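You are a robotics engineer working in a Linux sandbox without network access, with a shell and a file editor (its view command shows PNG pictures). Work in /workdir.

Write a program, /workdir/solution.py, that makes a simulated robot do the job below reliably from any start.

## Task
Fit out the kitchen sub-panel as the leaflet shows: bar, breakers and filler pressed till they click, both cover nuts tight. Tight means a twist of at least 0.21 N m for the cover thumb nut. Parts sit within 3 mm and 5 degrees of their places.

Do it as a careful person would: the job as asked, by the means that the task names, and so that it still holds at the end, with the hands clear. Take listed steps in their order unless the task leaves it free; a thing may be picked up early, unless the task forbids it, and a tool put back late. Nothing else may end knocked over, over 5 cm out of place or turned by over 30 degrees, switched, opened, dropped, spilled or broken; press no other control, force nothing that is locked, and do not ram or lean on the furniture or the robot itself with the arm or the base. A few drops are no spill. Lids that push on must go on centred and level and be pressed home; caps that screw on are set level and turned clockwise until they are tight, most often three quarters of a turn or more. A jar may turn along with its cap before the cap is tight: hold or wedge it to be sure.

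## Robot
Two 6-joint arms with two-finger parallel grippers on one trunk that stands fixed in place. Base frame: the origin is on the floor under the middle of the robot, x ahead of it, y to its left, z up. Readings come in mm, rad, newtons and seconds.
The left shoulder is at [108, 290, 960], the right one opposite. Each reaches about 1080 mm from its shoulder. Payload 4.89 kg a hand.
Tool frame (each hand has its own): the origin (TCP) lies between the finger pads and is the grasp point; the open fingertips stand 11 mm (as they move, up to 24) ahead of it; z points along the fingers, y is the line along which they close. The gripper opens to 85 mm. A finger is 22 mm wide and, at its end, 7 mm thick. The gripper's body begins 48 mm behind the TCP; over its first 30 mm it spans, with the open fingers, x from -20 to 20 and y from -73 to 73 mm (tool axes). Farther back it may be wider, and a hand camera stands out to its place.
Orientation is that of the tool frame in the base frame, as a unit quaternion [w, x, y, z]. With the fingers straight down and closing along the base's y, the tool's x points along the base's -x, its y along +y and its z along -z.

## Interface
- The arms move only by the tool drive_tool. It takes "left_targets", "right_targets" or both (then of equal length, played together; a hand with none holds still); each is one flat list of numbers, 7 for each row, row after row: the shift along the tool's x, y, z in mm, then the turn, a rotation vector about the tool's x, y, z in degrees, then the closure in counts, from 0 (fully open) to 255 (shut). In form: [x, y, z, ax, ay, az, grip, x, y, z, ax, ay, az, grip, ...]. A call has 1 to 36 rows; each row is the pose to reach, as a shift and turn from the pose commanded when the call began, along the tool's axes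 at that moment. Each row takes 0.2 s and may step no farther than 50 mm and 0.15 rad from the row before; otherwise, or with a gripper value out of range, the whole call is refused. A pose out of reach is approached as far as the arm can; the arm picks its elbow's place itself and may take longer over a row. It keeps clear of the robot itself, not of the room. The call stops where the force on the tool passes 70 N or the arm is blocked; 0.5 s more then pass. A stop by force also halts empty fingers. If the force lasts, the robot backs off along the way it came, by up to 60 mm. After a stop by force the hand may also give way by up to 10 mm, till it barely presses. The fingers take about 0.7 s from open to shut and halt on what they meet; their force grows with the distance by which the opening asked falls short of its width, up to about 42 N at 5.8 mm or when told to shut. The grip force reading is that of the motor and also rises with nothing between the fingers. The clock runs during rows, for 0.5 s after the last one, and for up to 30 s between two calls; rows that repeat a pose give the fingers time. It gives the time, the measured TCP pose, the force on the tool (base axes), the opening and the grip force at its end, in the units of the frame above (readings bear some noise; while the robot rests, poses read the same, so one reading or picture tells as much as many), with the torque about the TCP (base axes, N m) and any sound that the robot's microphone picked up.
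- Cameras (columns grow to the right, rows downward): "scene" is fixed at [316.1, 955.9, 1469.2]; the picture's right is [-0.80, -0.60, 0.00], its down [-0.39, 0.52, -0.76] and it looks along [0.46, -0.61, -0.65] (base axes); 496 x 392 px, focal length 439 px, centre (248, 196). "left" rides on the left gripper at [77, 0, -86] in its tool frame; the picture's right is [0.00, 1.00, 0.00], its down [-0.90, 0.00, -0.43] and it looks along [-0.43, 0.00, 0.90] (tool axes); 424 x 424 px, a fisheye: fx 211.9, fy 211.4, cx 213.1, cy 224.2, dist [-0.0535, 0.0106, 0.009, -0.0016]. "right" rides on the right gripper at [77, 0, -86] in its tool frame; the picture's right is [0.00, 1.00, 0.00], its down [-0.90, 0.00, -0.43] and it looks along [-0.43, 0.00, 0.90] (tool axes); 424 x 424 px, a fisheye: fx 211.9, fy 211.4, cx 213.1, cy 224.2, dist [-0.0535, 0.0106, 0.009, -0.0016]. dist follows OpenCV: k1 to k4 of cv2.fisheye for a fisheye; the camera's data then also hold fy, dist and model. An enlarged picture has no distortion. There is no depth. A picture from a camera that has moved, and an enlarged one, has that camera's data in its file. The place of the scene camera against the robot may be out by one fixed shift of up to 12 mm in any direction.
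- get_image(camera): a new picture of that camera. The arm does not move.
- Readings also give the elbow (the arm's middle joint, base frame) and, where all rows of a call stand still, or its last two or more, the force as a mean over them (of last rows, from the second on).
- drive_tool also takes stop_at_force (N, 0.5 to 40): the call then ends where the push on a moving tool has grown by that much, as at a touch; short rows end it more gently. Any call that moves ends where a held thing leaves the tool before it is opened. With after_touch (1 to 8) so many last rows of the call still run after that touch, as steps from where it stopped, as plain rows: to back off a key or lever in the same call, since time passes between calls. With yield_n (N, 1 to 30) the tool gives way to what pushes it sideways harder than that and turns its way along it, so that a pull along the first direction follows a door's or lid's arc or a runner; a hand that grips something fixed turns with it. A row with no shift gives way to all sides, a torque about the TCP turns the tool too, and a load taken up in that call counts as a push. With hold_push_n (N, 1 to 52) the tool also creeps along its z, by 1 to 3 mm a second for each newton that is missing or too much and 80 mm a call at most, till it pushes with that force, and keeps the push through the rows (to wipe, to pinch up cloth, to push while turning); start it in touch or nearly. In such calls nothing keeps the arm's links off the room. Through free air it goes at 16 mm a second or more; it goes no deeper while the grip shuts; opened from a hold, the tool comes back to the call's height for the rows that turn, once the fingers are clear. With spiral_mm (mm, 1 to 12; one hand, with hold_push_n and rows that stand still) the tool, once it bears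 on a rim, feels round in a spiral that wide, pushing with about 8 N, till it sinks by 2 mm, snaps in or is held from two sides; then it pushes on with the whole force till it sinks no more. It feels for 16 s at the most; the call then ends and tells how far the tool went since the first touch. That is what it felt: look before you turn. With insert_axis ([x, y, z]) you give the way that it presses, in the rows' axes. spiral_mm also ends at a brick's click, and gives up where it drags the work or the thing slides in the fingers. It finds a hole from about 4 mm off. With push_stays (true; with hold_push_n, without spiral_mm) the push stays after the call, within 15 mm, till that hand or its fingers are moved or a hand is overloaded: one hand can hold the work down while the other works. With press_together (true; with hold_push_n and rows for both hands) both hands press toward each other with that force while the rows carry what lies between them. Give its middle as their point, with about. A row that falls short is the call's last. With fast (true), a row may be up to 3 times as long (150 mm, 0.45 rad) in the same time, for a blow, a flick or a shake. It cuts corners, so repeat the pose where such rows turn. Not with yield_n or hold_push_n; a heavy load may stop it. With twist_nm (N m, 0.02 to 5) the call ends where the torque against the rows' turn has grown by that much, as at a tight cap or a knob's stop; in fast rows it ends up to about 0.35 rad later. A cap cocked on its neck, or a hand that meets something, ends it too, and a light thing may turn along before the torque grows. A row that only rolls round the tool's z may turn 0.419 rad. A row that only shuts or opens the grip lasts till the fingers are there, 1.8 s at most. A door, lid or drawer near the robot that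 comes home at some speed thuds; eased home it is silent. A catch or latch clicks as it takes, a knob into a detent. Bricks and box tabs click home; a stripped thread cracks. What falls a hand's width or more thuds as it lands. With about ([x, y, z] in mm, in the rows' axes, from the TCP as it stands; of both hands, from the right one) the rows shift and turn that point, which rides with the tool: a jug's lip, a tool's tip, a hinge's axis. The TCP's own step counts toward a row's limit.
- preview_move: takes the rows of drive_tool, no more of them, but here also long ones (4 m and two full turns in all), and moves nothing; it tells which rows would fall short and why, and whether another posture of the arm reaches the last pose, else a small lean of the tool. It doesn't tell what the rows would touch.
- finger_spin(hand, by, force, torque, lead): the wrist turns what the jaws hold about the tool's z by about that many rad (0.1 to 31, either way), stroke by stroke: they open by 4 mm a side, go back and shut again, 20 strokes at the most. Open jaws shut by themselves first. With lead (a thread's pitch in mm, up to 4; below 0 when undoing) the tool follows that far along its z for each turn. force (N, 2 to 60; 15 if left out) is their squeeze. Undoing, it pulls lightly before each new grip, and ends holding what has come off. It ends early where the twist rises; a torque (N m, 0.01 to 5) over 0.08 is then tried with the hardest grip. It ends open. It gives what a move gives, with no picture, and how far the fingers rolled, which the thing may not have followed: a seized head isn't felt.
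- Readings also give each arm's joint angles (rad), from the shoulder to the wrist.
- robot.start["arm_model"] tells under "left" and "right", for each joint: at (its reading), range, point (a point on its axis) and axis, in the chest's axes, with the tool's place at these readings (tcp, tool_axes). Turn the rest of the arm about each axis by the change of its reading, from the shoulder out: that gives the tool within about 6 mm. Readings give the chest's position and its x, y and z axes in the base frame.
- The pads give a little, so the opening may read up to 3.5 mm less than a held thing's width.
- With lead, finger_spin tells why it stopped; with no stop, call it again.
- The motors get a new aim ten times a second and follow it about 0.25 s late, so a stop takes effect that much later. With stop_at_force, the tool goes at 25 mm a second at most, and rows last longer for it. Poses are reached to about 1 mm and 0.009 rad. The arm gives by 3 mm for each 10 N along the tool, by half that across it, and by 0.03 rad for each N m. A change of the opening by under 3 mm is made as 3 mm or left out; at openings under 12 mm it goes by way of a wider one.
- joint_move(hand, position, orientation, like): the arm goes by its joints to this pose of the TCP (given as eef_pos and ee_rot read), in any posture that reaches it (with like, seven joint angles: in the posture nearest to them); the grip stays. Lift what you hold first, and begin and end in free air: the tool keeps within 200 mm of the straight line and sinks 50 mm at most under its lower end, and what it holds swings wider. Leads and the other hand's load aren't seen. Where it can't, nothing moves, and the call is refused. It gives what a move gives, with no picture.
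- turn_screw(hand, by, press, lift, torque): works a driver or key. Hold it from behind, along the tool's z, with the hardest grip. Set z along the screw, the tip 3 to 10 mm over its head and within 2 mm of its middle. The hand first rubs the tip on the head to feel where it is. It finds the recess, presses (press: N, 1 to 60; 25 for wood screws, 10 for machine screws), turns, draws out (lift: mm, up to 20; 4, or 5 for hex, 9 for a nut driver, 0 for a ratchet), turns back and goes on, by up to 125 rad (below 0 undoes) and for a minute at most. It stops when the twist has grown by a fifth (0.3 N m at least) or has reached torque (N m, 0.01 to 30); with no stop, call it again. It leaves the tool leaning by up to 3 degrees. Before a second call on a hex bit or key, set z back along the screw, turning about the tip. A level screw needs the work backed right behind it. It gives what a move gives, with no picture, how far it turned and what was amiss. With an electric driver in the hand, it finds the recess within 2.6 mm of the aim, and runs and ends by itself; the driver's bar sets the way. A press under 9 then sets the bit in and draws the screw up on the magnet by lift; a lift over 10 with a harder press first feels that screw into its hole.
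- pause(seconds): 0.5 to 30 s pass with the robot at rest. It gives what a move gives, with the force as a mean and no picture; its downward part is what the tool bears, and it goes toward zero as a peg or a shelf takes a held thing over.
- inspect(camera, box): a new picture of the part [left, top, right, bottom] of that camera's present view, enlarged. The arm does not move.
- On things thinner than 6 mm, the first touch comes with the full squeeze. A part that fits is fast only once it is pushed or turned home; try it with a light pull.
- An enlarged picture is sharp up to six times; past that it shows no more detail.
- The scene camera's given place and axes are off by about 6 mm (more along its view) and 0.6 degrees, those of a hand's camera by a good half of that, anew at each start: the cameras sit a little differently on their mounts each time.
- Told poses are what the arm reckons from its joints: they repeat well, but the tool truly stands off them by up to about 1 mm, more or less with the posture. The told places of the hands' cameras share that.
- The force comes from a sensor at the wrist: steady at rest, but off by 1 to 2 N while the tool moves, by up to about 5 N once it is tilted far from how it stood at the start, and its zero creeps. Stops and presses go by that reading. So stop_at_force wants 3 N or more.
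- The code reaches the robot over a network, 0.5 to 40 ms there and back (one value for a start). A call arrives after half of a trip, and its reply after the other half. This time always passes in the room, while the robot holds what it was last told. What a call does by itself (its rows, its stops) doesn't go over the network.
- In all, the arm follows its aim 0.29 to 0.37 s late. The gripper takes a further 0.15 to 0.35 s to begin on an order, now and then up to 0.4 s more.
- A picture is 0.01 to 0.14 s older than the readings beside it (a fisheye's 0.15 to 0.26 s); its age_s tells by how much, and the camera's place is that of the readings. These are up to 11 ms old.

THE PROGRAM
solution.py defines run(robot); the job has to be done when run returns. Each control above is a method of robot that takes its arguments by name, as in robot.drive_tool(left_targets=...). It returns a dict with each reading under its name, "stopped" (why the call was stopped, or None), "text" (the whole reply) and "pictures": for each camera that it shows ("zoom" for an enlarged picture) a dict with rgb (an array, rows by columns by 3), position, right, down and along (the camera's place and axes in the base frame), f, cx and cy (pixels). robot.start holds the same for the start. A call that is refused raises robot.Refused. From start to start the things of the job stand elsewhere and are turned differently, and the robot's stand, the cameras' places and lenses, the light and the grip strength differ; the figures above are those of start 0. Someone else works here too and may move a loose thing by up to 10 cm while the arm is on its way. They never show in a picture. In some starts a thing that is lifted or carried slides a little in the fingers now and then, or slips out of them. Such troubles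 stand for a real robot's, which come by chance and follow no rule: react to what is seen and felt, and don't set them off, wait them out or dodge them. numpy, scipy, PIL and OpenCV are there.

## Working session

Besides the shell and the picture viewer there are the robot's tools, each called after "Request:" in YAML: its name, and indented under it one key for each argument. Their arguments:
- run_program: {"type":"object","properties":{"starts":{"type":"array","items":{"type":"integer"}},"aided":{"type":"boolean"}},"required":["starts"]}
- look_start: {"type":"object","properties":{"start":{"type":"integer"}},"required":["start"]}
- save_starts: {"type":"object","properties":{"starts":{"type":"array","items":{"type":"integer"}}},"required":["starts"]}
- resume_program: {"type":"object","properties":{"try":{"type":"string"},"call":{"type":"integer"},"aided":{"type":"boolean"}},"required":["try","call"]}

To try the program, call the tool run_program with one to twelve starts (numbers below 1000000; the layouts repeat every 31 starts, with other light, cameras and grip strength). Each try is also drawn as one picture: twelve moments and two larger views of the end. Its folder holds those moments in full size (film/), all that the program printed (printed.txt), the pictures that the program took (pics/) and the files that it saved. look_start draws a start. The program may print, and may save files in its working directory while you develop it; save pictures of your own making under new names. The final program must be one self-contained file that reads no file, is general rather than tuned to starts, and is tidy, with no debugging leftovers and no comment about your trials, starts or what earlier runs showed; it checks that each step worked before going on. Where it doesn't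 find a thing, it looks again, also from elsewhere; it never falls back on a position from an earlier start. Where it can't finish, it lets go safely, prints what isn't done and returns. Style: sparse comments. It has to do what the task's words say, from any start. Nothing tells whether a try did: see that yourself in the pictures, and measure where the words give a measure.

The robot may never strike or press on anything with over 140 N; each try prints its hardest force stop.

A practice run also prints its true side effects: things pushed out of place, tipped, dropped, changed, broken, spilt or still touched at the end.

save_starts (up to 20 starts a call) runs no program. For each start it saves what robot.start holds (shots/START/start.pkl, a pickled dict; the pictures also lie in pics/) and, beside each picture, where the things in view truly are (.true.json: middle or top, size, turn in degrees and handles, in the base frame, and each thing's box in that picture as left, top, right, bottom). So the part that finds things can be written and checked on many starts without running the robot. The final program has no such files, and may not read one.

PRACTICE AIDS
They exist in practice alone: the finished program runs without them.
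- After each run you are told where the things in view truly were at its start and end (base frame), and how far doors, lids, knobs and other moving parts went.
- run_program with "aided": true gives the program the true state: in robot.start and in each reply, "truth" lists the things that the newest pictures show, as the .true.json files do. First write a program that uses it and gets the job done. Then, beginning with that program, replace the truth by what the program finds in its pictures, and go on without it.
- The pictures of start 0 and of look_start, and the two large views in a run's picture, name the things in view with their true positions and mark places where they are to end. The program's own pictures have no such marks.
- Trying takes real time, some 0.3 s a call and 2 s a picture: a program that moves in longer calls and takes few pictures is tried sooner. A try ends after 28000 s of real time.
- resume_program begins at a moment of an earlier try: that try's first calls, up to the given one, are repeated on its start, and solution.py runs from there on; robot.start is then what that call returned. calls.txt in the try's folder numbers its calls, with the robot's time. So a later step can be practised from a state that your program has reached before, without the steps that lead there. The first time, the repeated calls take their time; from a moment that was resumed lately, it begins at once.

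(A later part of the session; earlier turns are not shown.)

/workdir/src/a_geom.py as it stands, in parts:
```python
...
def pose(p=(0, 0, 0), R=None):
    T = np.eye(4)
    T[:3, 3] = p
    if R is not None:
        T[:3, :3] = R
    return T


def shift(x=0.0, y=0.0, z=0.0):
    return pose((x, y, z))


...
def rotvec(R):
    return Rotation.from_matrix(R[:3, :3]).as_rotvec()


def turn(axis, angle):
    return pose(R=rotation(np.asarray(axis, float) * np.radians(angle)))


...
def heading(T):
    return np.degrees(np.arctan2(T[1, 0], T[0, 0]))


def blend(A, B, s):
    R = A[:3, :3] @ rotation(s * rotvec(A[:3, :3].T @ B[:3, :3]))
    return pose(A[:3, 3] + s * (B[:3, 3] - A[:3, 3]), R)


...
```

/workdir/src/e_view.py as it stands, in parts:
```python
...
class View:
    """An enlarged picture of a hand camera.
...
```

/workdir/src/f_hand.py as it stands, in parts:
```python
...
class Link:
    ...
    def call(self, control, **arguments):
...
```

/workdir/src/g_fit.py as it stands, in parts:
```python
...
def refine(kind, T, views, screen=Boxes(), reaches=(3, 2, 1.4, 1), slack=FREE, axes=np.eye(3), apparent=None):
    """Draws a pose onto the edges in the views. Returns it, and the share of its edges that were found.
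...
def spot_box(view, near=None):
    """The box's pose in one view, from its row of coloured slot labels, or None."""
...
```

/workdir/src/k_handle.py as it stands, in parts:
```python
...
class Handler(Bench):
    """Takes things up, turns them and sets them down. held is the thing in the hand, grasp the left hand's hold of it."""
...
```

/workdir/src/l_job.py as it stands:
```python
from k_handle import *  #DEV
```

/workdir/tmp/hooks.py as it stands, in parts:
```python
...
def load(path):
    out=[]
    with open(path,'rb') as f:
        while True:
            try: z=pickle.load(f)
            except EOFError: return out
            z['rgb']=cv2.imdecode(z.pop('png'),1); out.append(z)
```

View /workdir/tmp/m.png

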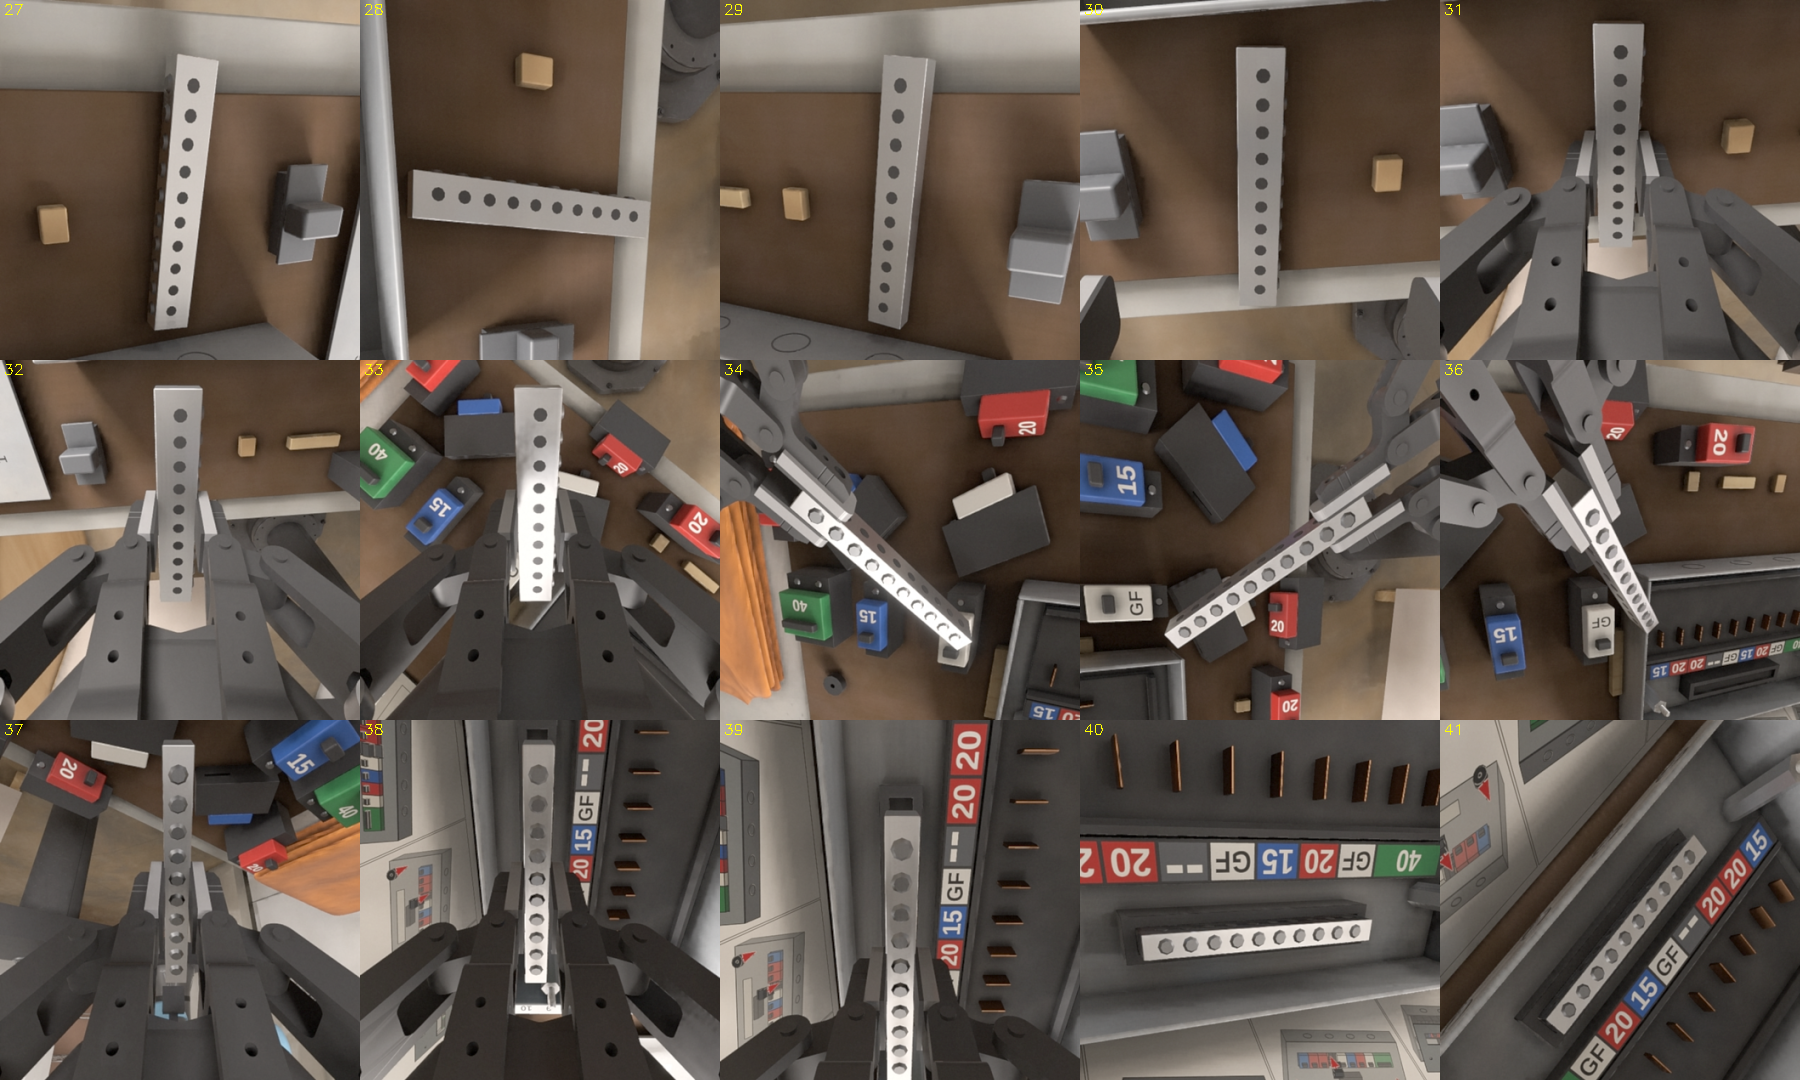

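```bash
cd /workdir && cat > solution.py <<'EOF'
import sys; sys.path.insert(0,'/workdir/src')
from l_job import *
import hooks, pickle
def run(robot):
    b=Handler(robot); L=b.left
    b.go(L,shift(880,360,950)@turn(EZ,90)@DOWN)
    T0=L.T; log=[]
    def raw(tag,d,rows=1,hold=3,**o):
        r=[list(np.array(d)*(i+1)/rows)+[0] for i in range(rows)]; r+=r[-1:]*hold
        b.link.call('drive_tool',left_targets=np.ravel(r).tolist(),**o)
        D=inv(T0)@L.T; log.append((tag,d,np.r_[D[:3,3],np.degrees(rotvec(D))],[v for k,v in b.link.reply.items() if k.startswith('left_joint')][0]))
    for i in range(4): raw('zero',[0]*6)
    for i in range(10): raw('x.2',[.2,0,0,0,0,0])
    for i in range(10): raw('x-.2',[-.2,0,0,0,0,0])
    for i in range(6): raw('y.3',[0,.3,0,0,0,0])
    for i in range(6): raw('y-.3',[0,-.3,0,0,0,0])
    for i in range(4):
        raw('z5',[0,0,5,0,0,0],5); raw('z-5',[0,0,-5,0,0,0],5)
    for i in range(3):
        raw('z40',[0,0,40,0,0,0],8); raw('z-40',[0,0,-40,0,0,0],8)
    for i in range(6): raw('z2 f',[0,0,2,0,0,0],2,2,stop_at_force=5)
    for i in range(2):
        b.link.call('pause',seconds=3); D=inv(T0)@L.T; log.append(('pause',0,np.r_[D[:3,3],np.degrees(rotvec(D))],0))
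    pickle.dump(log,open('log.pkl','wb'))
    open('text.txt','w').write(b.link.reply['text'])
EOF
```

```text
(no output)
```

Request:
run_program:
  starts: [0]

```text
start 0: the program ran to its end; ended at 103 s after 59 calls; force stops 0; side effects: none; picture: runs/015_start0/film.png
truly, at the start (base frame, mm): sub-panel box middle [857.0, 359.0, 791.0], turned -90.0 degrees; sub-panel cover middle [812.0, 653.0, 780.0], turned 0.0 degrees; forty amp breaker middle [804.0, 5.0, 788.0], turned -90.0 degrees; ground fault breaker middle [713.0, 171.0, 766.0], turned 26.0 degrees; twenty amp breaker middle [661.0, 272.0, 788.0], turned 0.0 degrees; fifteen amp breaker middle [805.0, 80.0, 788.0], turned -90.0 degrees; ground fault breaker middle [805.0, 160.0, 788.0], turned -90.0 degrees; twenty amp breaker middle [629.0, 178.0, 766.0], turned 180.0 degrees; twenty amp breaker middle [699.0, -17.0, 788.0], turned -90.0 degrees; fifteen amp breaker middle [713.0, 44.0, 766.0], turned 46.0 degrees; neutral bar middle [684.0, 448.0, 760.0], turned -5.0 degrees; cover thumb nut middle [1009.0, 110.0, 762.0], turned 177.0 degrees; filler plate middle [693.0, 521.0, 769.0], turned -90.0 degrees; cover thumb nut middle [909.0, 4.0, 762.0], turned -90.0 degrees; folded orange t-shirt middle [804.0, -231.0, 774.0], turned -89.0 degrees; folded orange t-shirt middle [813.0, -229.0, 754.0], turned -91.0 degrees
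truly, at the end (base frame, mm): sub-panel box middle [857.0, 359.0, 791.0], turned -90.0 degrees; sub-panel cover middle [812.0, 653.0, 780.0], turned 0.0 degrees; forty amp breaker middle [804.0, 5.0, 788.0], turned -90.0 degrees; ground fault breaker middle [713.0, 171.0, 766.0], turned 26.0 degrees; twenty amp breaker middle [661.0, 272.0, 788.0], turned 0.0 degrees; fifteen amp breaker middle [805.0, 80.0, 788.0], turned -90.0 degrees; ground fault breaker middle [805.0, 160.0, 788.0], turned -90.0 degrees; twenty amp breaker middle [629.0, 178.0, 766.0], turned 180.0 degrees; twenty amp breaker middle [699.0, -17.0, 788.0], turned -90.0 degrees; fifteen amp breaker middle [713.0, 44.0, 766.0], turned 46.0 degrees; neutral bar middle [684.0, 448.0, 760.0], turned -5.0 degrees; cover thumb nut middle [1009.0, 110.0, 762.0], turned 177.0 degrees; filler plate middle [693.0, 521.0, 769.0], turned -90.0 degrees; cover thumb nut middle [909.0, 4.0, 762.0], turned -90.0 degrees; panel layout board middle [899.0, 359.0, 755.0], turned -90.0 degrees; sub-panel leaflet middle [1063.0, 358.0, 887.0], turned -90.0 degrees
```

```bash
cd /workdir/runs/015_start0 && python3 -c "
import pickle,numpy as np
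np.set_printoptions(precision=2,suppress=True)
c=np.zeros(6)
for t,d,p,q in pickle.load(open('log.pkl','rb')):
    c=c+d; print(t,(p-c))
"; cat text.txt
```

```text
zero [ 0.   0.  -0.1  0.   0.   0. ]
zero [ 0.   0.  -0.1  0.   0.   0. ]
zero [ 0.   0.  -0.1  0.   0.   0. ]
zero [ 0.   0.  -0.1  0.   0.   0. ]
x.2 [-0.2  0.  -0.1  0.   0.   0. ]
x.2 [-0.4  0.  -0.1  0.   0.   0. ]
x.2 [-0.6  0.  -0.1  0.   0.   0. ]
x.2 [0.5  0.3  0.21 0.   0.   0.  ]
x.2 [0.3  0.3  0.21 0.   0.   0.  ]
x.2 [0.1  0.3  0.31 0.   0.   0.  ]
x.2 [-0.    0.3   0.21  0.    0.    0.  ]
x.2 [-0.3   0.3   0.21  0.    0.    0.  ]
x.2 [-0.5   0.3   0.31  0.    0.    0.  ]
x.2 [-0.7   0.3   0.21  0.    0.    0.  ]
x-.2 [-0.4   0.3   0.31  0.    0.    0.  ]
x-.2 [-0.3   0.3   0.31  0.    0.    0.  ]
x-.2 [-0.1   0.3   0.31  0.    0.    0.  ]
x-.2 [0.1  0.3  0.21 0.   0.   0.  ]
x-.2 [0.3  0.3  0.21 0.   0.   0.  ]
x-.2 [0.5  0.3  0.21 0.   0.   0.  ]
x-.2 [0.7  0.3  0.21 0.   0.   0.  ]
x-.2 [-0.5  0.  -0.1  0.   0.   0. ]
x-.2 [-0.3  0.  -0.2  0.   0.   0. ]
x-.2 [-0.1  0.  -0.2  0.   0.   0. ]
y.3 [-0.1 -0.3 -0.2  0.   0.   0. ]
y.3 [-0.1 -0.6 -0.2  0.   0.   0. ]
y.3 [0.7 0.2 0.2 0.  0.  0. ]
y.3 [-0.3  0.3 -0.1  0.   0.   0. ]
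y.3 [-0.3  0.  -0.   0.   0.   0. ]
y.3 [-0.3 -0.3 -0.1  0.   0.   0. ]
y-.3 [-0.3  0.  -0.1  0.   0.   0. ]
y-.3 [-0.3  0.3 -0.1  0.   0.   0. ]
y-.3 [-0.3  0.6 -0.1  0.   0.   0. ]
y-.3 [-0.3  0.9 -0.1  0.   0.   0. ]
y-.3 [-0.1 -0.2  0.1  0.   0.   0. ]
y-.3 [-0.1  0.1  0.1  0.   0.   0. ]
z5 [ 0.07  0.3  -0.3   0.    0.    0.  ]
z-5 [0.2 0.2 0.1 0.  0.  0. ]
z5 [-0.03  0.3  -0.1   0.    0.    0.  ]
z-5 [0.2 0.3 0.  0.  0.  0. ]
z5 [ 0.17  0.5  -0.4   0.    0.    0.  ]
z-5 [0.2 0.2 0.3 0.  0.  0. ]
z5 [0.37 0.4  0.2  0.   0.   0.  ]
z-5 [0.4 0.1 0.2 0.  0.  0. ]
z40 [ 0.27  0.4  -0.1   0.    0.    0.  ]
z-40 [0.4 0.6 0.3 0.  0.  0. ]
z40 [-0.03  0.1   0.1   0.    0.    0.  ]
z-40 [0.3 0.3 0.  0.  0.  0. ]
z40 [-0.03  0.7  -0.2   0.    0.    0.  ]
z-40 [0.4 0.5 0.  0.  0.  0. ]
z2 f [0.49 0.8  0.2  0.   0.   0.  ]
z2 f [0.38 0.6  0.4  0.   0.   0.  ]
z2 f [-0.34 -0.1   0.3   0.    0.    0.  ]
z2 f [-0.35  0.1   0.3   0.    0.    0.  ]
z2 f [-0.06  0.1   0.3   0.    0.    0.  ]
z2 f [-0.07 -0.2   0.2   0.    0.    0.  ]
pause [ 0.03 -0.2   0.1   0.    0.    0.  ]
pause [ 0.03 -0.2   0.1   0.    0.    0.  ]
time: 102.6
left_eef_pos: [880.4, 360.7, 937.7]
left_ee_rot: [-0.002, -0.707, 0.707, -0.002]
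left_force: [-0.5, 0.5, 0.6]
left_mean force: [-0.52, 0.45, 0.6]
left_ft_torque: [-0.08, -0.06, 0.04]
left_grip_width: 85.2
left_gripper_force: 0.0
left_joint angles: [-0.093, 0.864, 0.0, 0.85, 1.714, 1.566, 1.477]
left_elbow: [382.9, 443.0, 1235.9]
right_eef_pos: [559.8, -21.3, 1036.7]
right_ee_rot: [-0.001, 0.001, 1.0, 0.0]
right_force: [0.0, -0.1, 0.1]
right_mean force: [0.05, -0.28, 0.16]
right_ft_torque: [0.0, -0.02, 0.0]
right_grip_width: 85.2
right_gripper_force: 0.0
right_joint angles: [0.461, 0.34, 0.0, 1.442, 1.78, 1.569, 0.463]
right_elbow: [183.9, -351.3, 1360.9]
chest position: [0.1, 0.0, 960.1]
chest axes: [[1.0, 0.0, 0.0], [0.0, 1.0, 0.0], [0.0, 0.0, 1.0]]
```

```bash
cd /workdir/runs/015_start0 && python3 -c "
import pickle,numpy as np
np.set_printoptions(precision=4,suppress=True)
L=pickle.load(open('log.pkl','rb'))
last=None
for t,d,p,q in L[:44]:
    if q!=last: print(t,q,p[:3])
    last=q
import sys;sys.path.insert(0,'/workdir/tmp');import hooks
V=hooks.load('../014_start0/views.pkl')
for v in V[30:33]: print(v['position'],v['right'],v['down'],v['along'])
sys.path.insert(0,'/workdir/src')
from e_view import *
D=[inv(v['T'])@View(v,np.eye(4)).told for v in V]
print(np.std([d[:3,3] for d in D],0), np.std([np.degrees(rotvec(inv(D[0])@d)) for d in D],0))
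"
```

```text
zero [-0.093, 0.859, 0.0, 0.829, 1.688, 1.566, 1.477] [ 0.0006  0.     -0.1   ]
x.2 [-0.091, 0.859, 0.0, 0.829, 1.688, 1.566, 1.478] [1.2988 0.3    0.2074]
x-.2 [-0.093, 0.859, 0.0, 0.829, 1.688, 1.566, 1.477] [-0.0994  0.     -0.1006]
y.3 [-0.093, 0.857, 0.0, 0.833, 1.689, 1.566, 1.478] [0.6989 1.1    0.204 ]
y.3 [-0.094, 0.855, 0.0, 0.838, 1.691, 1.566, 1.477] [-0.2994  1.5    -0.1017]
y-.3 [-0.093, 0.859, 0.0, 0.829, 1.688, 1.566, 1.477] [-0.1006  0.1     0.0994]
z5 [-0.093, 0.86, 0.0, 0.838, 1.698, 1.566, 1.477] [0.0734 0.3    4.7005]
z-5 [-0.093, 0.859, 0.0, 0.829, 1.688, 1.566, 1.477] [0.1994 0.2    0.1011]
z5 [-0.093, 0.86, 0.0, 0.838, 1.698, 1.566, 1.477] [-0.0277  0.3     4.8999]
z-5 [-0.093, 0.859, 0.0, 0.829, 1.688, 1.566, 1.478] [0.2    0.3    0.0011]
z5 [-0.093, 0.86, 0.0, 0.838, 1.698, 1.566, 1.478] [0.174  0.5    4.6011]
z-5 [-0.093, 0.859, 0.0, 0.829, 1.688, 1.566, 1.478] [0.1983 0.2    0.3011]
z5 [-0.093, 0.86, 0.0, 0.84, 1.698, 1.566, 1.478] [0.3706 0.4    5.2022]
z-5 [-0.093, 0.859, 0.0, 0.829, 1.688, 1.566, 1.478] [0.3989 0.1    0.2023]
[763.2 442.8 943.8] [-0.0838 -0.9964  0.0118] [-0.8974  0.0806  0.4338] [-0.4332  0.0257 -0.9009]
[761.6 442.6 864.5] [-0.0958 -0.9954  0.0124] [-0.9016  0.0921  0.4227] [-0.422   0.0292 -0.9061]
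[762.7 441.9 943.4] [-0.0868 -0.9962  0.0113] [-0.8982  0.0831  0.4316] [-0.4308  0.0273 -0.902 ]
[0.5352 0.4323 0.2346] [0.0553 0.0552 0.0447]
```

```bash
cd /workdir && cat > solution.py <<'EOF'
import sys; sys.path.insert(0,'/workdir/src')
from l_job import *
import hooks, pickle
def run(robot):
    b=Handler(robot); L=b.left
    b.go(L,shift(880,360,900)@turn(EZ,90)@DOWN)
    T0=L.T; log=[]
    def raw(tag,d,rows=1,hold=3,pic=False,**o):
        r=[list(np.array(d)*(i+1)/rows)+[0] for i in range(rows)]; r+=r[-1:]*hold
        b.link.call('drive_tool',left_targets=np.ravel(r).tolist(),**o)
        z=dict(robot.inspect(camera='left',box=[150,120,270,240])['pictures']['zoom']) if pic else None
        D=inv(T0)@L.T; log.append((tag,d,np.r_[D[:3,3],np.degrees(rotvec(D))],z))
    raw('zero',[0]*6,pic=True)
    for i in range(12): raw('x.2',[.2,0,0,0,0,0],pic=True)
    for i in range(6): raw('x-.2',[-.2,0,0,0,0,0],pic=True)
    for i in range(10): raw('y.25',[0,.25,0,0,0,0],pic=True)
    for i in range(6): raw('rz.1',[0,0,0,0,0,.1],pic=True)
    pickle.dump((T0,log),open('log.pkl','wb'))
EOF
```

```text
(no output)
```

Request:
run_program:
  starts: [0]

```text
start 0: the program ran to its end; ended at 52 s after 71 calls; force stops 0; side effects: none; picture: runs/016_start0/film.png
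truly, at the start (base frame, mm): sub-panel box middle [857.0, 359.0, 791.0], turned -90.0 degrees; sub-panel cover middle [812.0, 653.0, 780.0], turned 0.0 degrees; forty amp breaker middle [804.0, 5.0, 788.0], turned -90.0 degrees; ground fault breaker middle [713.0, 171.0, 766.0], turned 26.0 degrees; twenty amp breaker middle [661.0, 272.0, 788.0], turned 0.0 degrees; fifteen amp breaker middle [805.0, 80.0, 788.0], turned -90.0 degrees; ground fault breaker middle [805.0, 160.0, 788.0], turned -90.0 degrees; twenty amp breaker middle [629.0, 178.0, 766.0], turned 180.0 degrees; twenty amp breaker middle [699.0, -17.0, 788.0], turned -90.0 degrees; fifteen amp breaker middle [713.0, 44.0, 766.0], turned 46.0 degrees; neutral bar middle [684.0, 448.0, 760.0], turned -5.0 degrees; cover thumb nut middle [1009.0, 110.0, 762.0], turned 177.0 degrees; filler plate middle [693.0, 521.0, 769.0], turned -90.0 degrees; cover thumb nut middle [909.0, 4.0, 762.0], turned -90.0 degrees; folded orange t-shirt middle [804.0, -231.0, 774.0], turned -89.0 degrees; folded orange t-shirt middle [813.0, -229.0, 754.0], turned -91.0 degrees
truly, at the end (base frame, mm): sub-panel box middle [857.0, 359.0, 791.0], turned -90.0 degrees; sub-panel cover middle [812.0, 653.0, 780.0], turned 0.0 degrees; forty amp breaker middle [804.0, 5.0, 788.0], turned -90.0 degrees; ground fault breaker middle [713.0, 171.0, 766.0], turned 26.0 degrees; twenty amp breaker middle [661.0, 272.0, 788.0], turned 0.0 degrees; fifteen amp breaker middle [805.0, 80.0, 788.0], turned -90.0 degrees; ground fault breaker middle [805.0, 160.0, 788.0], turned -90.0 degrees; twenty amp breaker middle [629.0, 178.0, 766.0], turned 180.0 degrees; twenty amp breaker middle [699.0, -17.0, 788.0], turned -90.0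 degrees; fifteen amp breaker middle [713.0, 44.0, 766.0], turned 46.0 degrees; neutral bar middle [684.0, 448.0, 760.0], turned -5.0 degrees; cover thumb nut middle [1009.0, 110.0, 762.0], turned 177.0 degrees; filler plate middle [693.0, 521.0, 769.0], turned -90.0 degrees; cover thumb nut middle [909.0, 4.0, 762.0], turned -90.0 degrees; panel layout board middle [899.0, 359.0, 755.0], turned -90.0 degrees; sub-panel leaflet middle [1063.0, 358.0, 887.0], turned -90.0 degrees
```

```bash
cd /workdir/runs/016_start0 && python3 -c "
import pickle,sys;sys.path.insert(0,'/workdir/src')
from l_job import *
np.set_printoptions(precision=2,suppress=True)
T0,log=pickle.load(open('log.pkl','rb'));c=np.zeros(6)
v0=View(log[0][3],np.eye(4)); g=lambda v:v.image.mean(2).astype(np.float32)
box=KINDS['box']; B=spot_box(v0,shift(858,359.7,753))
B0=refine(box,shift(858,359.7,753)@turn(EZ,-.39),[v0],reaches=(4,3,2,1,1,1),slack=LEVEL)[0]
for t,d,p,z in log:
    c=c+d; v=View(z,np.eye(4)); Bn=refine(box,B0,[v],reaches=(1.5,1,1,1),slack=FLAT)[0]
    print(t,'cmd',c[[0,1,5]],'eef',p[[0,1,5]],'cam',((v.told-v0.told)[:3,3]@T0[:3,:3])[:2],np.degrees(rotvec(v.told@inv(v0.told)))[2].round(2),'box',((Bn-B0)[:3,3]@T0[:3,:3])[:2],round(heading(Bn)-heading(B0),2))
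"
```

```text
zero cmd [0. 0. 0.] eef [-0.1  -0.    0.08] cam [0. 0.] 0.0 box [-0.  0.] 0.0
x.2 cmd [0.2 0.  0. ] eef [-0.1  -0.    0.08] cam [-0.1 -0. ] 0.0 box [-0.08  0.01] 0.0
x.2 cmd [0.4 0.  0. ] eef [-0.1  -0.    0.08] cam [0. 0.] -0.0 box [0.02 0.  ] 0.01
x.2 cmd [0.6 0.  0. ] eef [-0.1  -0.    0.08] cam [0. 0.] 0.0 box [ 0.02 -0.  ] 0.01
x.2 cmd [0.8 0.  0. ] eef [-0.1  -0.    0.08] cam [-0.1 -0. ] -0.0 box [-0.07  0.  ] 0.0
x.2 cmd [1. 0. 0.] eef [ 0.7  -0.4   0.08] cam [ 1.  -0.8] -0.01 box [ 0.24 -0.11] 0.02
x.2 cmd [1.2 0.  0. ] eef [ 0.7  -0.4   0.08] cam [ 1.  -0.8] -0.01 box [ 0.24 -0.1 ] 0.02
x.2 cmd [1.4 0.  0. ] eef [1.2  0.4  0.08] cam [1.6 0.1] -0.0 box [ 0.24 -0.07] 0.02
x.2 cmd [1.6 0.  0. ] eef [1.2  0.4  0.08] cam [1.6 0.1] -0.01 box [ 0.24 -0.07] 0.02
x.2 cmd [1.8 0.  0. ] eef [1.2  0.4  0.08] cam [1.6 0.1] -0.0 box [ 0.24 -0.07] 0.02
x.2 cmd [2. 0. 0.] eef [1.2  0.4  0.08] cam [1.6 0.1] -0.01 box [ 0.25 -0.06] 0.02
x.2 cmd [2.2 0.  0. ] eef [1.2  0.4  0.08] cam [1.6 0.1] -0.0 box [ 0.26 -0.07] 0.02
x.2 cmd [2.4 0.  0. ] eef [2.2  0.   0.08] cam [ 2.4 -0.6] -0.0 box [ 0.19 -0.21] 0.01
x-.2 cmd [2.2 0.  0. ] eef [2.2  0.   0.08] cam [ 2.4 -0.6] -0.0 box [ 0.2  -0.21] 0.0
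x-.2 cmd [2. 0. 0.] eef [2.2  0.   0.08] cam [ 2.4 -0.6] -0.0 box [ 0.2  -0.22] 0.0
x-.2 cmd [1.8 0.  0. ] eef [1.7  0.5  0.08] cam [1.5 0.3] -0.02 box [-0.04  0.11] -0.0
x-.2 cmd [1.6 0.  0. ] eef [1.7  0.5  0.08] cam [1.4 0.3] -0.02 box [-0.13  0.12] -0.0
x-.2 cmd [1.4 0.  0. ] eef [1.7  0.5  0.08] cam [1.5 0.3] -0.02 box [-0.04  0.12] 0.0
x-.2 cmd [1.2 0.  0. ] eef [1.6  0.5  0.08] cam [1.4 0.3] -0.02 box [-0.12  0.13] 0.0
y.25 cmd [1.2  0.25 0.  ] eef [1.7  0.5  0.08] cam [1.5 0.3] -0.02 box [-0.04  0.13] 0.0
y.25 cmd [1.2 0.5 0. ] eef [1.6  0.5  0.08] cam [1.4 0.3] -0.02 box [-0.13  0.14] -0.0
y.25 cmd [1.2  0.75 0.  ] eef [1.7  0.5  0.08] cam [1.4 0.3] -0.02 box [-0.14  0.12] 0.0
y.25 cmd [1.2 1.  0. ] eef [0.7  1.   0.08] cam [0.6 0.9] -0.01 box [0.01 0.11] 0.04
y.25 cmd [1.2  1.25 0.  ] eef [0.7  1.   0.08] cam [0.6 0.9] -0.01 box [0.   0.11] 0.04
y.25 cmd [1.2 1.5 0. ] eef [0.7  1.   0.08] cam [0.6 0.9] -0.01 box [0.02 0.11] 0.03
y.25 cmd [1.2  1.75 0.  ] eef [0.7  1.   0.08] cam [0.7 0.9] -0.01 box [0.1  0.11] 0.04
y.25 cmd [1.2 2.  0. ] eef [1.1  1.7  0.08] cam [1.5 1.5] -0.01 box [ 0.21 -0.15] 0.0
y.25 cmd [1.2  2.25 0.  ] eef [1.1  1.7  0.08] cam [1.5 1.5] -0.01 box [ 0.2  -0.15] -0.0
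y.25 cmd [1.2 2.5 0. ] eef [1.1  1.7  0.08] cam [1.5 1.5] -0.01 box [ 0.2  -0.15] -0.0
rz.1 cmd [1.2 2.5 0.1] eef [1.1  1.7  0.08] cam [1.5 1.5] -0.01 box [ 0.19 -0.16] -0.01
rz.1 cmd [1.2 2.5 0.2] eef [1.1  1.7  0.08] cam [1.5 1.5] -0.01 box [ 0.2  -0.13] 0.0
rz.1 cmd [1.2 2.5 0.3] eef [1.1  1.7  0.08] cam [1.5 1.5] -0.01 box [ 0.2  -0.15] 0.0
rz.1 cmd [1.2 2.5 0.4] eef [1.1  1.7  0.57] cam [1.5 2.3] -0.52 box [ 0.17 -0.04] 0.0
rz.1 cmd [1.2 2.5 0.5] eef [1.1  1.7  0.57] cam [1.5 2.3] -0.52 box [ 0.19 -0.01] 0.01
rz.1 cmd [1.2 2.5 0.6] eef [1.1  1.7  0.57] cam [1.5 2.3] -0.52 box [ 0.17 -0.04] 0.0
```

```bash
cd /workdir && cat > solution.py <<'EOF'
import sys; sys.path.insert(0,'/workdir/src')
from l_job import *
import hooks, pickle
def run(robot):
    b=Handler(robot); L=b.left
    aim=[L.T]; log=[]
    def play(poses,**o):
        rows=[(*D[:3,3],*np.degrees(rotvec(D)),0) for D in (inv(aim[0])@T for T in poses)]
        b.link.call('drive_tool',left_targets=np.ravel(rows).tolist(),**o); aim[0]=poses[-1]
    def err():
        D=inv(aim[0])@L.T; return np.r_[D[:3,3],np.degrees(rotvec(D))]
    def line(T,n,hold): return [blend(aim[0],T,(i+1)/n) for i in range(n)]+[T]*hold
    T0=shift(880,360,950)@turn(EZ,90)@DOWN
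    play(line(T0,20,5))
    rng=np.random.default_rng(0)
    for hold in (0,3,6):
        for i in range(4):
            play(line(T0@shift(*rng.uniform(-80,80,2),0),5,hold)); e=err(); b.link.call('pause',seconds=1); log.append(('far%d'%hold,e,err()))
    for tag,d,n,o in (('5in1',5,1,{}),('5in5',5,5,{}),('5in5f',5,5,dict(stop_at_force=8)),('5in10',5,10,{}),('2in1',2,1,{}),('15in3',15,3,{})):
        for i in range(8):
            P=T0@shift(*rng.uniform(-3,3,2),0); play(line(P,3,4)); e=err()
            play(line(P@shift(z=d),n,3),**o); log.append((tag,e,err()))
    pickle.dump(log,open('log.pkl','wb'))
EOF
```

```text
(no output)
```

Request:
run_program:
  starts: [1]

```text
start 1: the program ran to its end; ended at 242 s after 121 calls; force stops 0; side effects: none; picture: runs/017_start1/film.png
truly, at the start (base frame, mm): sub-panel box middle [844.0, 349.0, 791.0], turned -90.0 degrees; sub-panel cover middle [800.0, 643.0, 780.0], turned 0.0 degrees; forty amp breaker middle [791.0, -5.0, 788.0], turned -90.0 degrees; ground fault breaker middle [640.0, 200.0, 766.0], turned 173.0 degrees; twenty amp breaker middle [687.0, 30.0, 788.0], turned -90.0 degrees; fifteen amp breaker middle [792.0, 70.0, 788.0], turned -90.0 degrees; ground fault breaker middle [793.0, 150.0, 788.0], turned -90.0 degrees; twenty amp breaker middle [670.0, 84.0, 766.0], turned 84.0 degrees; twenty amp breaker middle [686.0, -27.0, 788.0], turned -90.0 degrees; fifteen amp breaker middle [898.0, 134.0, 788.0], turned -90.0 degrees; neutral bar middle [655.0, 367.0, 765.0], turned -59.0 degrees; cover thumb nut middle [690.0, 204.0, 762.0], turned 14.0 degrees; filler plate middle [658.0, 484.0, 766.0], turned -119.0 degrees; cover thumb nut middle [995.0, -8.0,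 762.0], turned 62.0 degrees; folded orange t-shirt middle [804.0, -231.0, 774.0], turned -89.0 degrees; folded orange t-shirt middle [813.0, -228.0, 754.0], turned -91.0 degrees
truly, at the end (base frame, mm): sub-panel box middle [844.0, 349.0, 791.0], turned -90.0 degrees; sub-panel cover middle [800.0, 643.0, 780.0], turned 0.0 degrees; forty amp breaker middle [791.0, -5.0, 788.0], turned -90.0 degrees; ground fault breaker middle [640.0, 200.0, 766.0], turned 173.0 degrees; twenty amp breaker middle [687.0, 30.0, 788.0], turned -90.0 degrees; fifteen amp breaker middle [792.0, 70.0, 788.0], turned -90.0 degrees; ground fault breaker middle [793.0, 150.0, 788.0], turned -90.0 degrees; twenty amp breaker middle [670.0, 84.0, 766.0], turned 84.0 degrees; twenty amp breaker middle [686.0, -27.0, 788.0], turned -90.0 degrees; fifteen amp breaker middle [898.0, 134.0, 788.0], turned -90.0 degrees; neutral bar middle [655.0, 367.0, 765.0], turned -59.0 degrees; cover thumb nut middle [690.0, 204.0, 762.0], turned 14.0 degrees; filler plate middle [658.0, 484.0, 766.0], turned -119.0 degrees; cover thumb nut middle [995.0, -8.0, 762.0], turned 62.0 degrees; panel layout board middle [887.0, 349.0, 755.0], turned -90.0 degrees; sub-panel leaflet middle [1050.0, 347.0, 887.0], turned -90.0 degrees
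```

```bash
cd /workdir/runs/017_start1 && python3 -c "
import pickle,numpy as np
np.set_printoptions(precision=2,suppress=True,linewidth=150)
L=pickle.load(open('log.pkl','rb'))
for t,a,b in L[:12]: print(t,a,b)
for tag in dict.fromkeys(t for t,_,_ in L[12:]):
    a=np.array([x[1] for x in L if x[0]==tag]);b=np.array([x[2] for x in L if x[0]==tag])
    print(tag,'before',a.mean(0)[:3],a.std(0),'after',b.mean(0)[:3],b.std(0),'change',(b-a).std(0)[:2])
"
```

```text
far0 [-0.21  0.63  0.5  -0.16  0.   -0.16] [-0.41  0.63  0.8  -0.08  0.08 -0.16]
far0 [-0.96  2.06  1.6   0.24  0.08 -0.16] [-0.46  2.06  1.3   0.24  0.08 -0.16]
far0 [-0.72  0.06  0.4   0.32  0.   -0.16] [-0.42  0.06  0.2   0.08  0.08 -0.16]
far0 [-0.66  0.68  0.    0.08  0.08 -0.16] [-0.56  0.68  0.2   0.24  0.08 -0.16]
far3 [-0.28 -0.01  0.6   0.24  0.08 -0.16] [-0.18 -0.11  0.5   0.24  0.08 -0.16]
far3 [-2.44 11.56  1.6   0.24  0.08 -0.16] [-3.94 11.56  0.9   0.24  0.08 -0.16]
far3 [-3.68 11.53  0.7   0.24  0.08 -0.16] [-3.68 11.53  0.8   0.08  0.08 -0.16]
far3 [-3.34 12.2   1.4   0.24  0.08 -0.16] [-3.34 12.2   1.5   0.24  0.08 -0.16]
far6 [-3.61 11.57  1.3   0.08  0.08 -0.16] [-3.61 11.57  1.2   0.08  0.08 -0.16]
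far6 [-3.45 11.17  1.8   0.08  0.08 -0.16] [-3.45 11.17  1.8   0.08  0.08 -0.16]
far6 [-3.63 11.51  1.3   0.24  0.08 -0.16] [-3.63 11.51  1.3   0.08  0.08 -0.16]
far6 [-3.4  11.25  1.4   0.08  0.08 -0.16] [-3.4  11.25  1.3   0.08  0.08 -0.16]
5in1 before [-3.34 11.59  1.45] [0.15 0.45 0.23 0.   0.   0.  ] after [-3.35 11.49  1.29] [0.34 0.36 0.2  0.08 0.   0.  ] change [0.28 0.36]
5in5 before [-3.49 11.38  1.17] [0.23 0.31 0.37 0.08 0.   0.  ] after [-3.48 11.43  1.36] [0.17 0.36 0.18 0.07 0.   0.  ] change [0.21 0.29]
5in5f before [-3.46 11.56  1.36] [0.18 0.28 0.22 0.08 0.   0.  ] after [-3.45 11.46  1.3 ] [0.24 0.2  0.25 0.08 0.   0.  ] change [0.12 0.17]
5in10 before [-3.25 11.47  1.34] [0.25 0.17 0.21 0.   0.   0.  ] after [-3.33 11.25  1.19] [0.27 0.31 0.21 0.05 0.   0.  ] change [0.17 0.28]
2in1 before [-3.72 11.27  1.21] [0.45 0.13 0.14 0.05 0.   0.  ] after [-3.61 11.26  1.16] [0.31 0.14 0.11 0.07 0.   0.  ] change [0.19 0.14]
15in3 before [-3.63 11.47  1.32] [0.32 0.25 0.2  0.07 0.   0.  ] after [-3.52 11.51  1.26] [0.36 0.31 0.12 0.07 0.   0.  ] change [0.21 0.2 ]
```

```bash
cd /workdir/runs/014_start0 && python3 -c "
import sys,pickle;sys.path.insert(0,'/workdir/tmp');import hooks
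sys.path.insert(0,'/workdir/src')
from e_view import *
np.set_printoptions(precision=2,suppress=True,linewidth=150)
V=hooks.load('views.pkl')
print([k for k in V[0]])
for i,v in enumerate(V):
    d=inv(v['T'])@View(v,np.eye(4)).told
    if i>20: print(i,v['n'],d[:3,3],v.get('age_s'))
"; grep -n '#10[0-9] \|#11[0-9] \|#12[0-9] ' trace.txt | cut -c1-110
```

```text
['position', 'right', 'down', 'along', 'f', 'cx', 'cy', 'age_s', 'T', 'w', 'truth', 'tag', 'n', 'mount', 'rgb']
21 45 [ 77.56  -0.37 -85.57] 0.21
22 47 [ 76.34  -0.14 -85.29] 0.207
23 49 [ 76.91  -0.71 -85.71] 0.203
24 51 [ 77.05  -0.43 -85.5 ] 0.217
25 54 [ 77.12   0.32 -85.59] 0.22
26 56 [ 76.33  -0.35 -85.19] 0.227
27 59 [ 76.13  -0.58 -85.49] 0.214
28 61 [ 76.97  -0.88 -85.83] 0.225
29 63 [ 76.     0.09 -85.42] 0.221
30 65 [ 77.64   0.19 -85.53] 0.225
31 85 [ 77.33   0.04 -85.7 ] 0.215
32 87 [ 77.48   0.   -85.42] 0.222
33 89 [ 76.11  -0.59 -85.82] 0.222
34 115 [ 75.77   0.39 -85.51] 0.223
35 117 [ 76.95  -1.03 -86.09] 0.22
36 119 [ 76.14  -0.37 -85.49] 0.23
37 142 [ 77.64   0.31 -85.74] 0.231
38 146 [ 76.7   -0.64 -85.4 ] 0.211
39 147 [ 76.8   -0.64 -85.5 ] 0.227
40 163 [ 76.23  -0.08 -85.46] 0.208
41 165 [ 77.21  -0.85 -85.63] 0.215
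122:   #100 drive r16 t236 {'stop_at_force': 5} [692.5, 104.0, 924.0] F [-1.3, -2.5, -1.4] w 34.10 0.10  
123:   #101 drive r4 t237  [692.5, 103.6, 924.6] F [-1.3, -2.4, -1.4] w 34.10 0.00  
124:   #102 drive r4 t239  [693.0, 105.2, 924.3] F [-1.2, -2.3, -1.4] w 34.10 0.00  
125:   #103 drive r4 t240  [692.7, 103.7, 924.2] F [-1.3, -1.9, -1.6] w 34.10 0.10  
126:   #104 drive r4 t241  [692.0, 104.4, 924.0] F [-1.1, -1.9, -1.5] w 34.10 0.00  
127:   #105 drive r4 t243  [692.9, 103.8, 925.3] F [-1.3, -2.1, -1.5] w 34.10 0.00  
128:   #106 drive r4 t244  [692.0, 104.6, 923.8] F [-0.9, -2.0, -1.7] w 34.10 0.00  
129:   #107 drive r4 t246  [693.3, 104.4, 924.2] F [-1.6, -1.8, -1.4] w 34.10 0.10  
130:   #108 drive r4 t247  [692.8, 103.8, 924.3] F [-1.1, -1.5, -1.9] w 34.10 0.00  
131:   #109 drive r1 t248  [692.8, 103.9, 924.4] F [-0.9, -1.3, -1.2] w 12.00 41.50  
133:   #110 drive l1 t250  [743.7, 146.7, 908.6] F [-1.2, 1.8, -0.2] w 40.00 0.10  
134:   #111 drive l8 t252  [766.7, 165.1, 960.6] F [0.1, 0.6, -1.2] w 40.00 0.00  
135:   #112 drive l1 t253  [766.8, 165.1, 960.6] F [-0.1, 0.4, -1.4] w 85.20 0.10  
136:   #113 drive r16 t257  [691.5, 103.7, 926.6] F [-1.2, -1.8, -2.2] w 12.00 42.00  
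137:   #114 drive l11 t260  [773.0, 185.0, 997.7] F [-0.9, 0.4, -0.8] w 85.20 0.10  
138:   #116 drive l17 t264  [781.9, 201.5, 985.7] F [-1.5, 0.7, -0.2] w 85.20 0.10  
139:   #118 drive l17 t268  [772.6, 97.2, 998.2] F [-0.1, 0.7, 0.8] w 85.20 0.10  
141:   #120 drive l27 t275  [769.1, 169.2, 967.6] F [-1.3, 0.8, -0.7] w 85.20 0.10  
142:   #121 drive l1 t276  [769.0, 169.3, 967.8] F [-1.0, 0.7, -0.8] w 27.60 0.00  
143:   #122 drive l4 t278  [769.4, 168.5, 966.9] F [-0.8, 1.2, -0.9] w 27.60 0.10  
144:   #123 drive l4 t279  [769.3, 168.4, 967.3] F [-1.0, 0.9, -0.8] w 27.60 0.00  
145:   #124 drive l4 t281  [768.9, 169.2, 967.1] F [-0.8, -0.3, -1.3] w 27.60 0.10  
146:   #125 drive l4 t282  [769.7, 168.4, 967.0] F [-1.1, 0.6, -0.8] w 27.60 0.00  
147:   #126 drive l4 t283  [769.0, 169.2, 968.1] F [-0.7, 0.1, -1.2] w 27.60 0.10  
148:   #127 drive l4 t285  [769.2, 169.4, 966.8] F [-0.6, 0.4, -0.9] w 27.60 0.10  
149:   #128 drive l4 t286  [769.3, 168.0, 967.5] F [-0.4, 1.0, -1.2] w 27.60 0.00  
150:   #129 drive l4 t287  [769.2, 169.3, 967.5] F [-0.2, 0.3, -1.0] w 27.60 0.10  
```

```bash
cd /workdir/runs && python3 -c "
import sys,pickle,glob;sys.path.insert(0,'/workdir/tmp');import hooks
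sys.path.insert(0,'/workdir/src')
from e_view import *
np.set_printoptions(precision=2,suppress=True,linewidth=150)
for d in ['014_start0']+sorted(glob.glob('012_*')):
    V=hooks.load(d+'/views.pkl')
    A=np.vstack([np.hstack([v['T'][:3,:3],np.eye(3)]) for v in V]); y=np.concatenate([np.array(v['position'])-v['T'][:3,3] for v in V])
    x=np.linalg.lstsq(A,y,rcond=None)[0]; r=(y-A@x).reshape(-1,3)
    print(d,x,r.std(0),np.abs(r).max(0))
for s in (0,1,2,3):
    st=pickle.load(open('../shots/%d/start.pkl'%s,'rb'))
    for h in ('left','right'):
        T=pose(st[h+'_eef_pos'],Rotation.from_quat(np.roll(st[h+'_ee_rot'],-1)).as_matrix())
        print(s,h,(inv(T)@View(st['pictures'][h],np.eye(4)).told)[:3,3],end=' ')
    print()
"
```

```text
014_start0 [ 76.77   0.01 -86.2    0.68  -0.14  -0.72] [0.15 0.17 0.15] [0.36 0.41 0.37]
012_start31 [ 76.78  -0.02 -86.15   0.4   -0.22  -0.48] [0.16 0.18 0.15] [0.37 0.43 0.31]
012_start32 [ 76.8   -0.05 -86.19   0.18   0.6   -0.61] [0.19 0.16 0.14] [0.45 0.33 0.26]
012_start35 [ 76.82   0.   -86.02   0.33   0.4   -0.37] [0.13 0.12 0.17] [0.25 0.29 0.33]
012_start40 [ 76.88  -0.   -86.11  -0.48  -0.02  -0.48] [0.17 0.14 0.15] [0.49 0.25 0.31]
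012_start48 [ 77.12   0.06 -86.09  -0.35   0.52  -0.73] [0.14 0.17 0.14] [0.3  0.35 0.4 ]
012_start49 [ 76.88   0.02 -86.22  -0.6    0.02  -0.7 ] [0.14 0.15 0.16] [0.29 0.3  0.4 ]
012_start52 [ 76.85   0.01 -86.16  -0.08  -0.43  -0.5 ] [0.14 0.15 0.18] [0.31 0.26 0.37]
012_start53 [ 76.8   -0.01 -85.99   0.07  -0.46  -0.36] [0.12 0.15 0.14] [0.35 0.29 0.29]
012_start54 [ 76.85  -0.   -86.    -0.33   0.59  -0.59] [0.17 0.16 0.2 ] [0.37 0.34 0.39]
012_start56 [ 76.77   0.03 -86.25   0.23   0.38  -0.57] [0.2  0.19 0.16] [0.36 0.36 0.34]
012_start60 [ 76.79   0.03 -86.24   0.52   0.03  -0.57] [0.2  0.18 0.16] [0.39 0.36 0.35]
012_start61 [ 76.78  -0.02 -86.19   0.67  -0.28  -0.71] [0.18 0.16 0.15] [0.35 0.31 0.26]
0 left [ 76.2   -0.25 -85.3 ] 0 right [ 77.87  -0.86 -85.44] 
1 left [ 76.6  -0.6 -85.3] 1 right [ 77.7   0.4 -85.5] 
2 left [ 77.3   -0.15 -85.5 ] 2 right [ 76.1   0.5 -86. ] 
3 left [ 77.2    0.45 -85.5 ] 3 right [ 75.7   -0.38 -85.8 ] 
```

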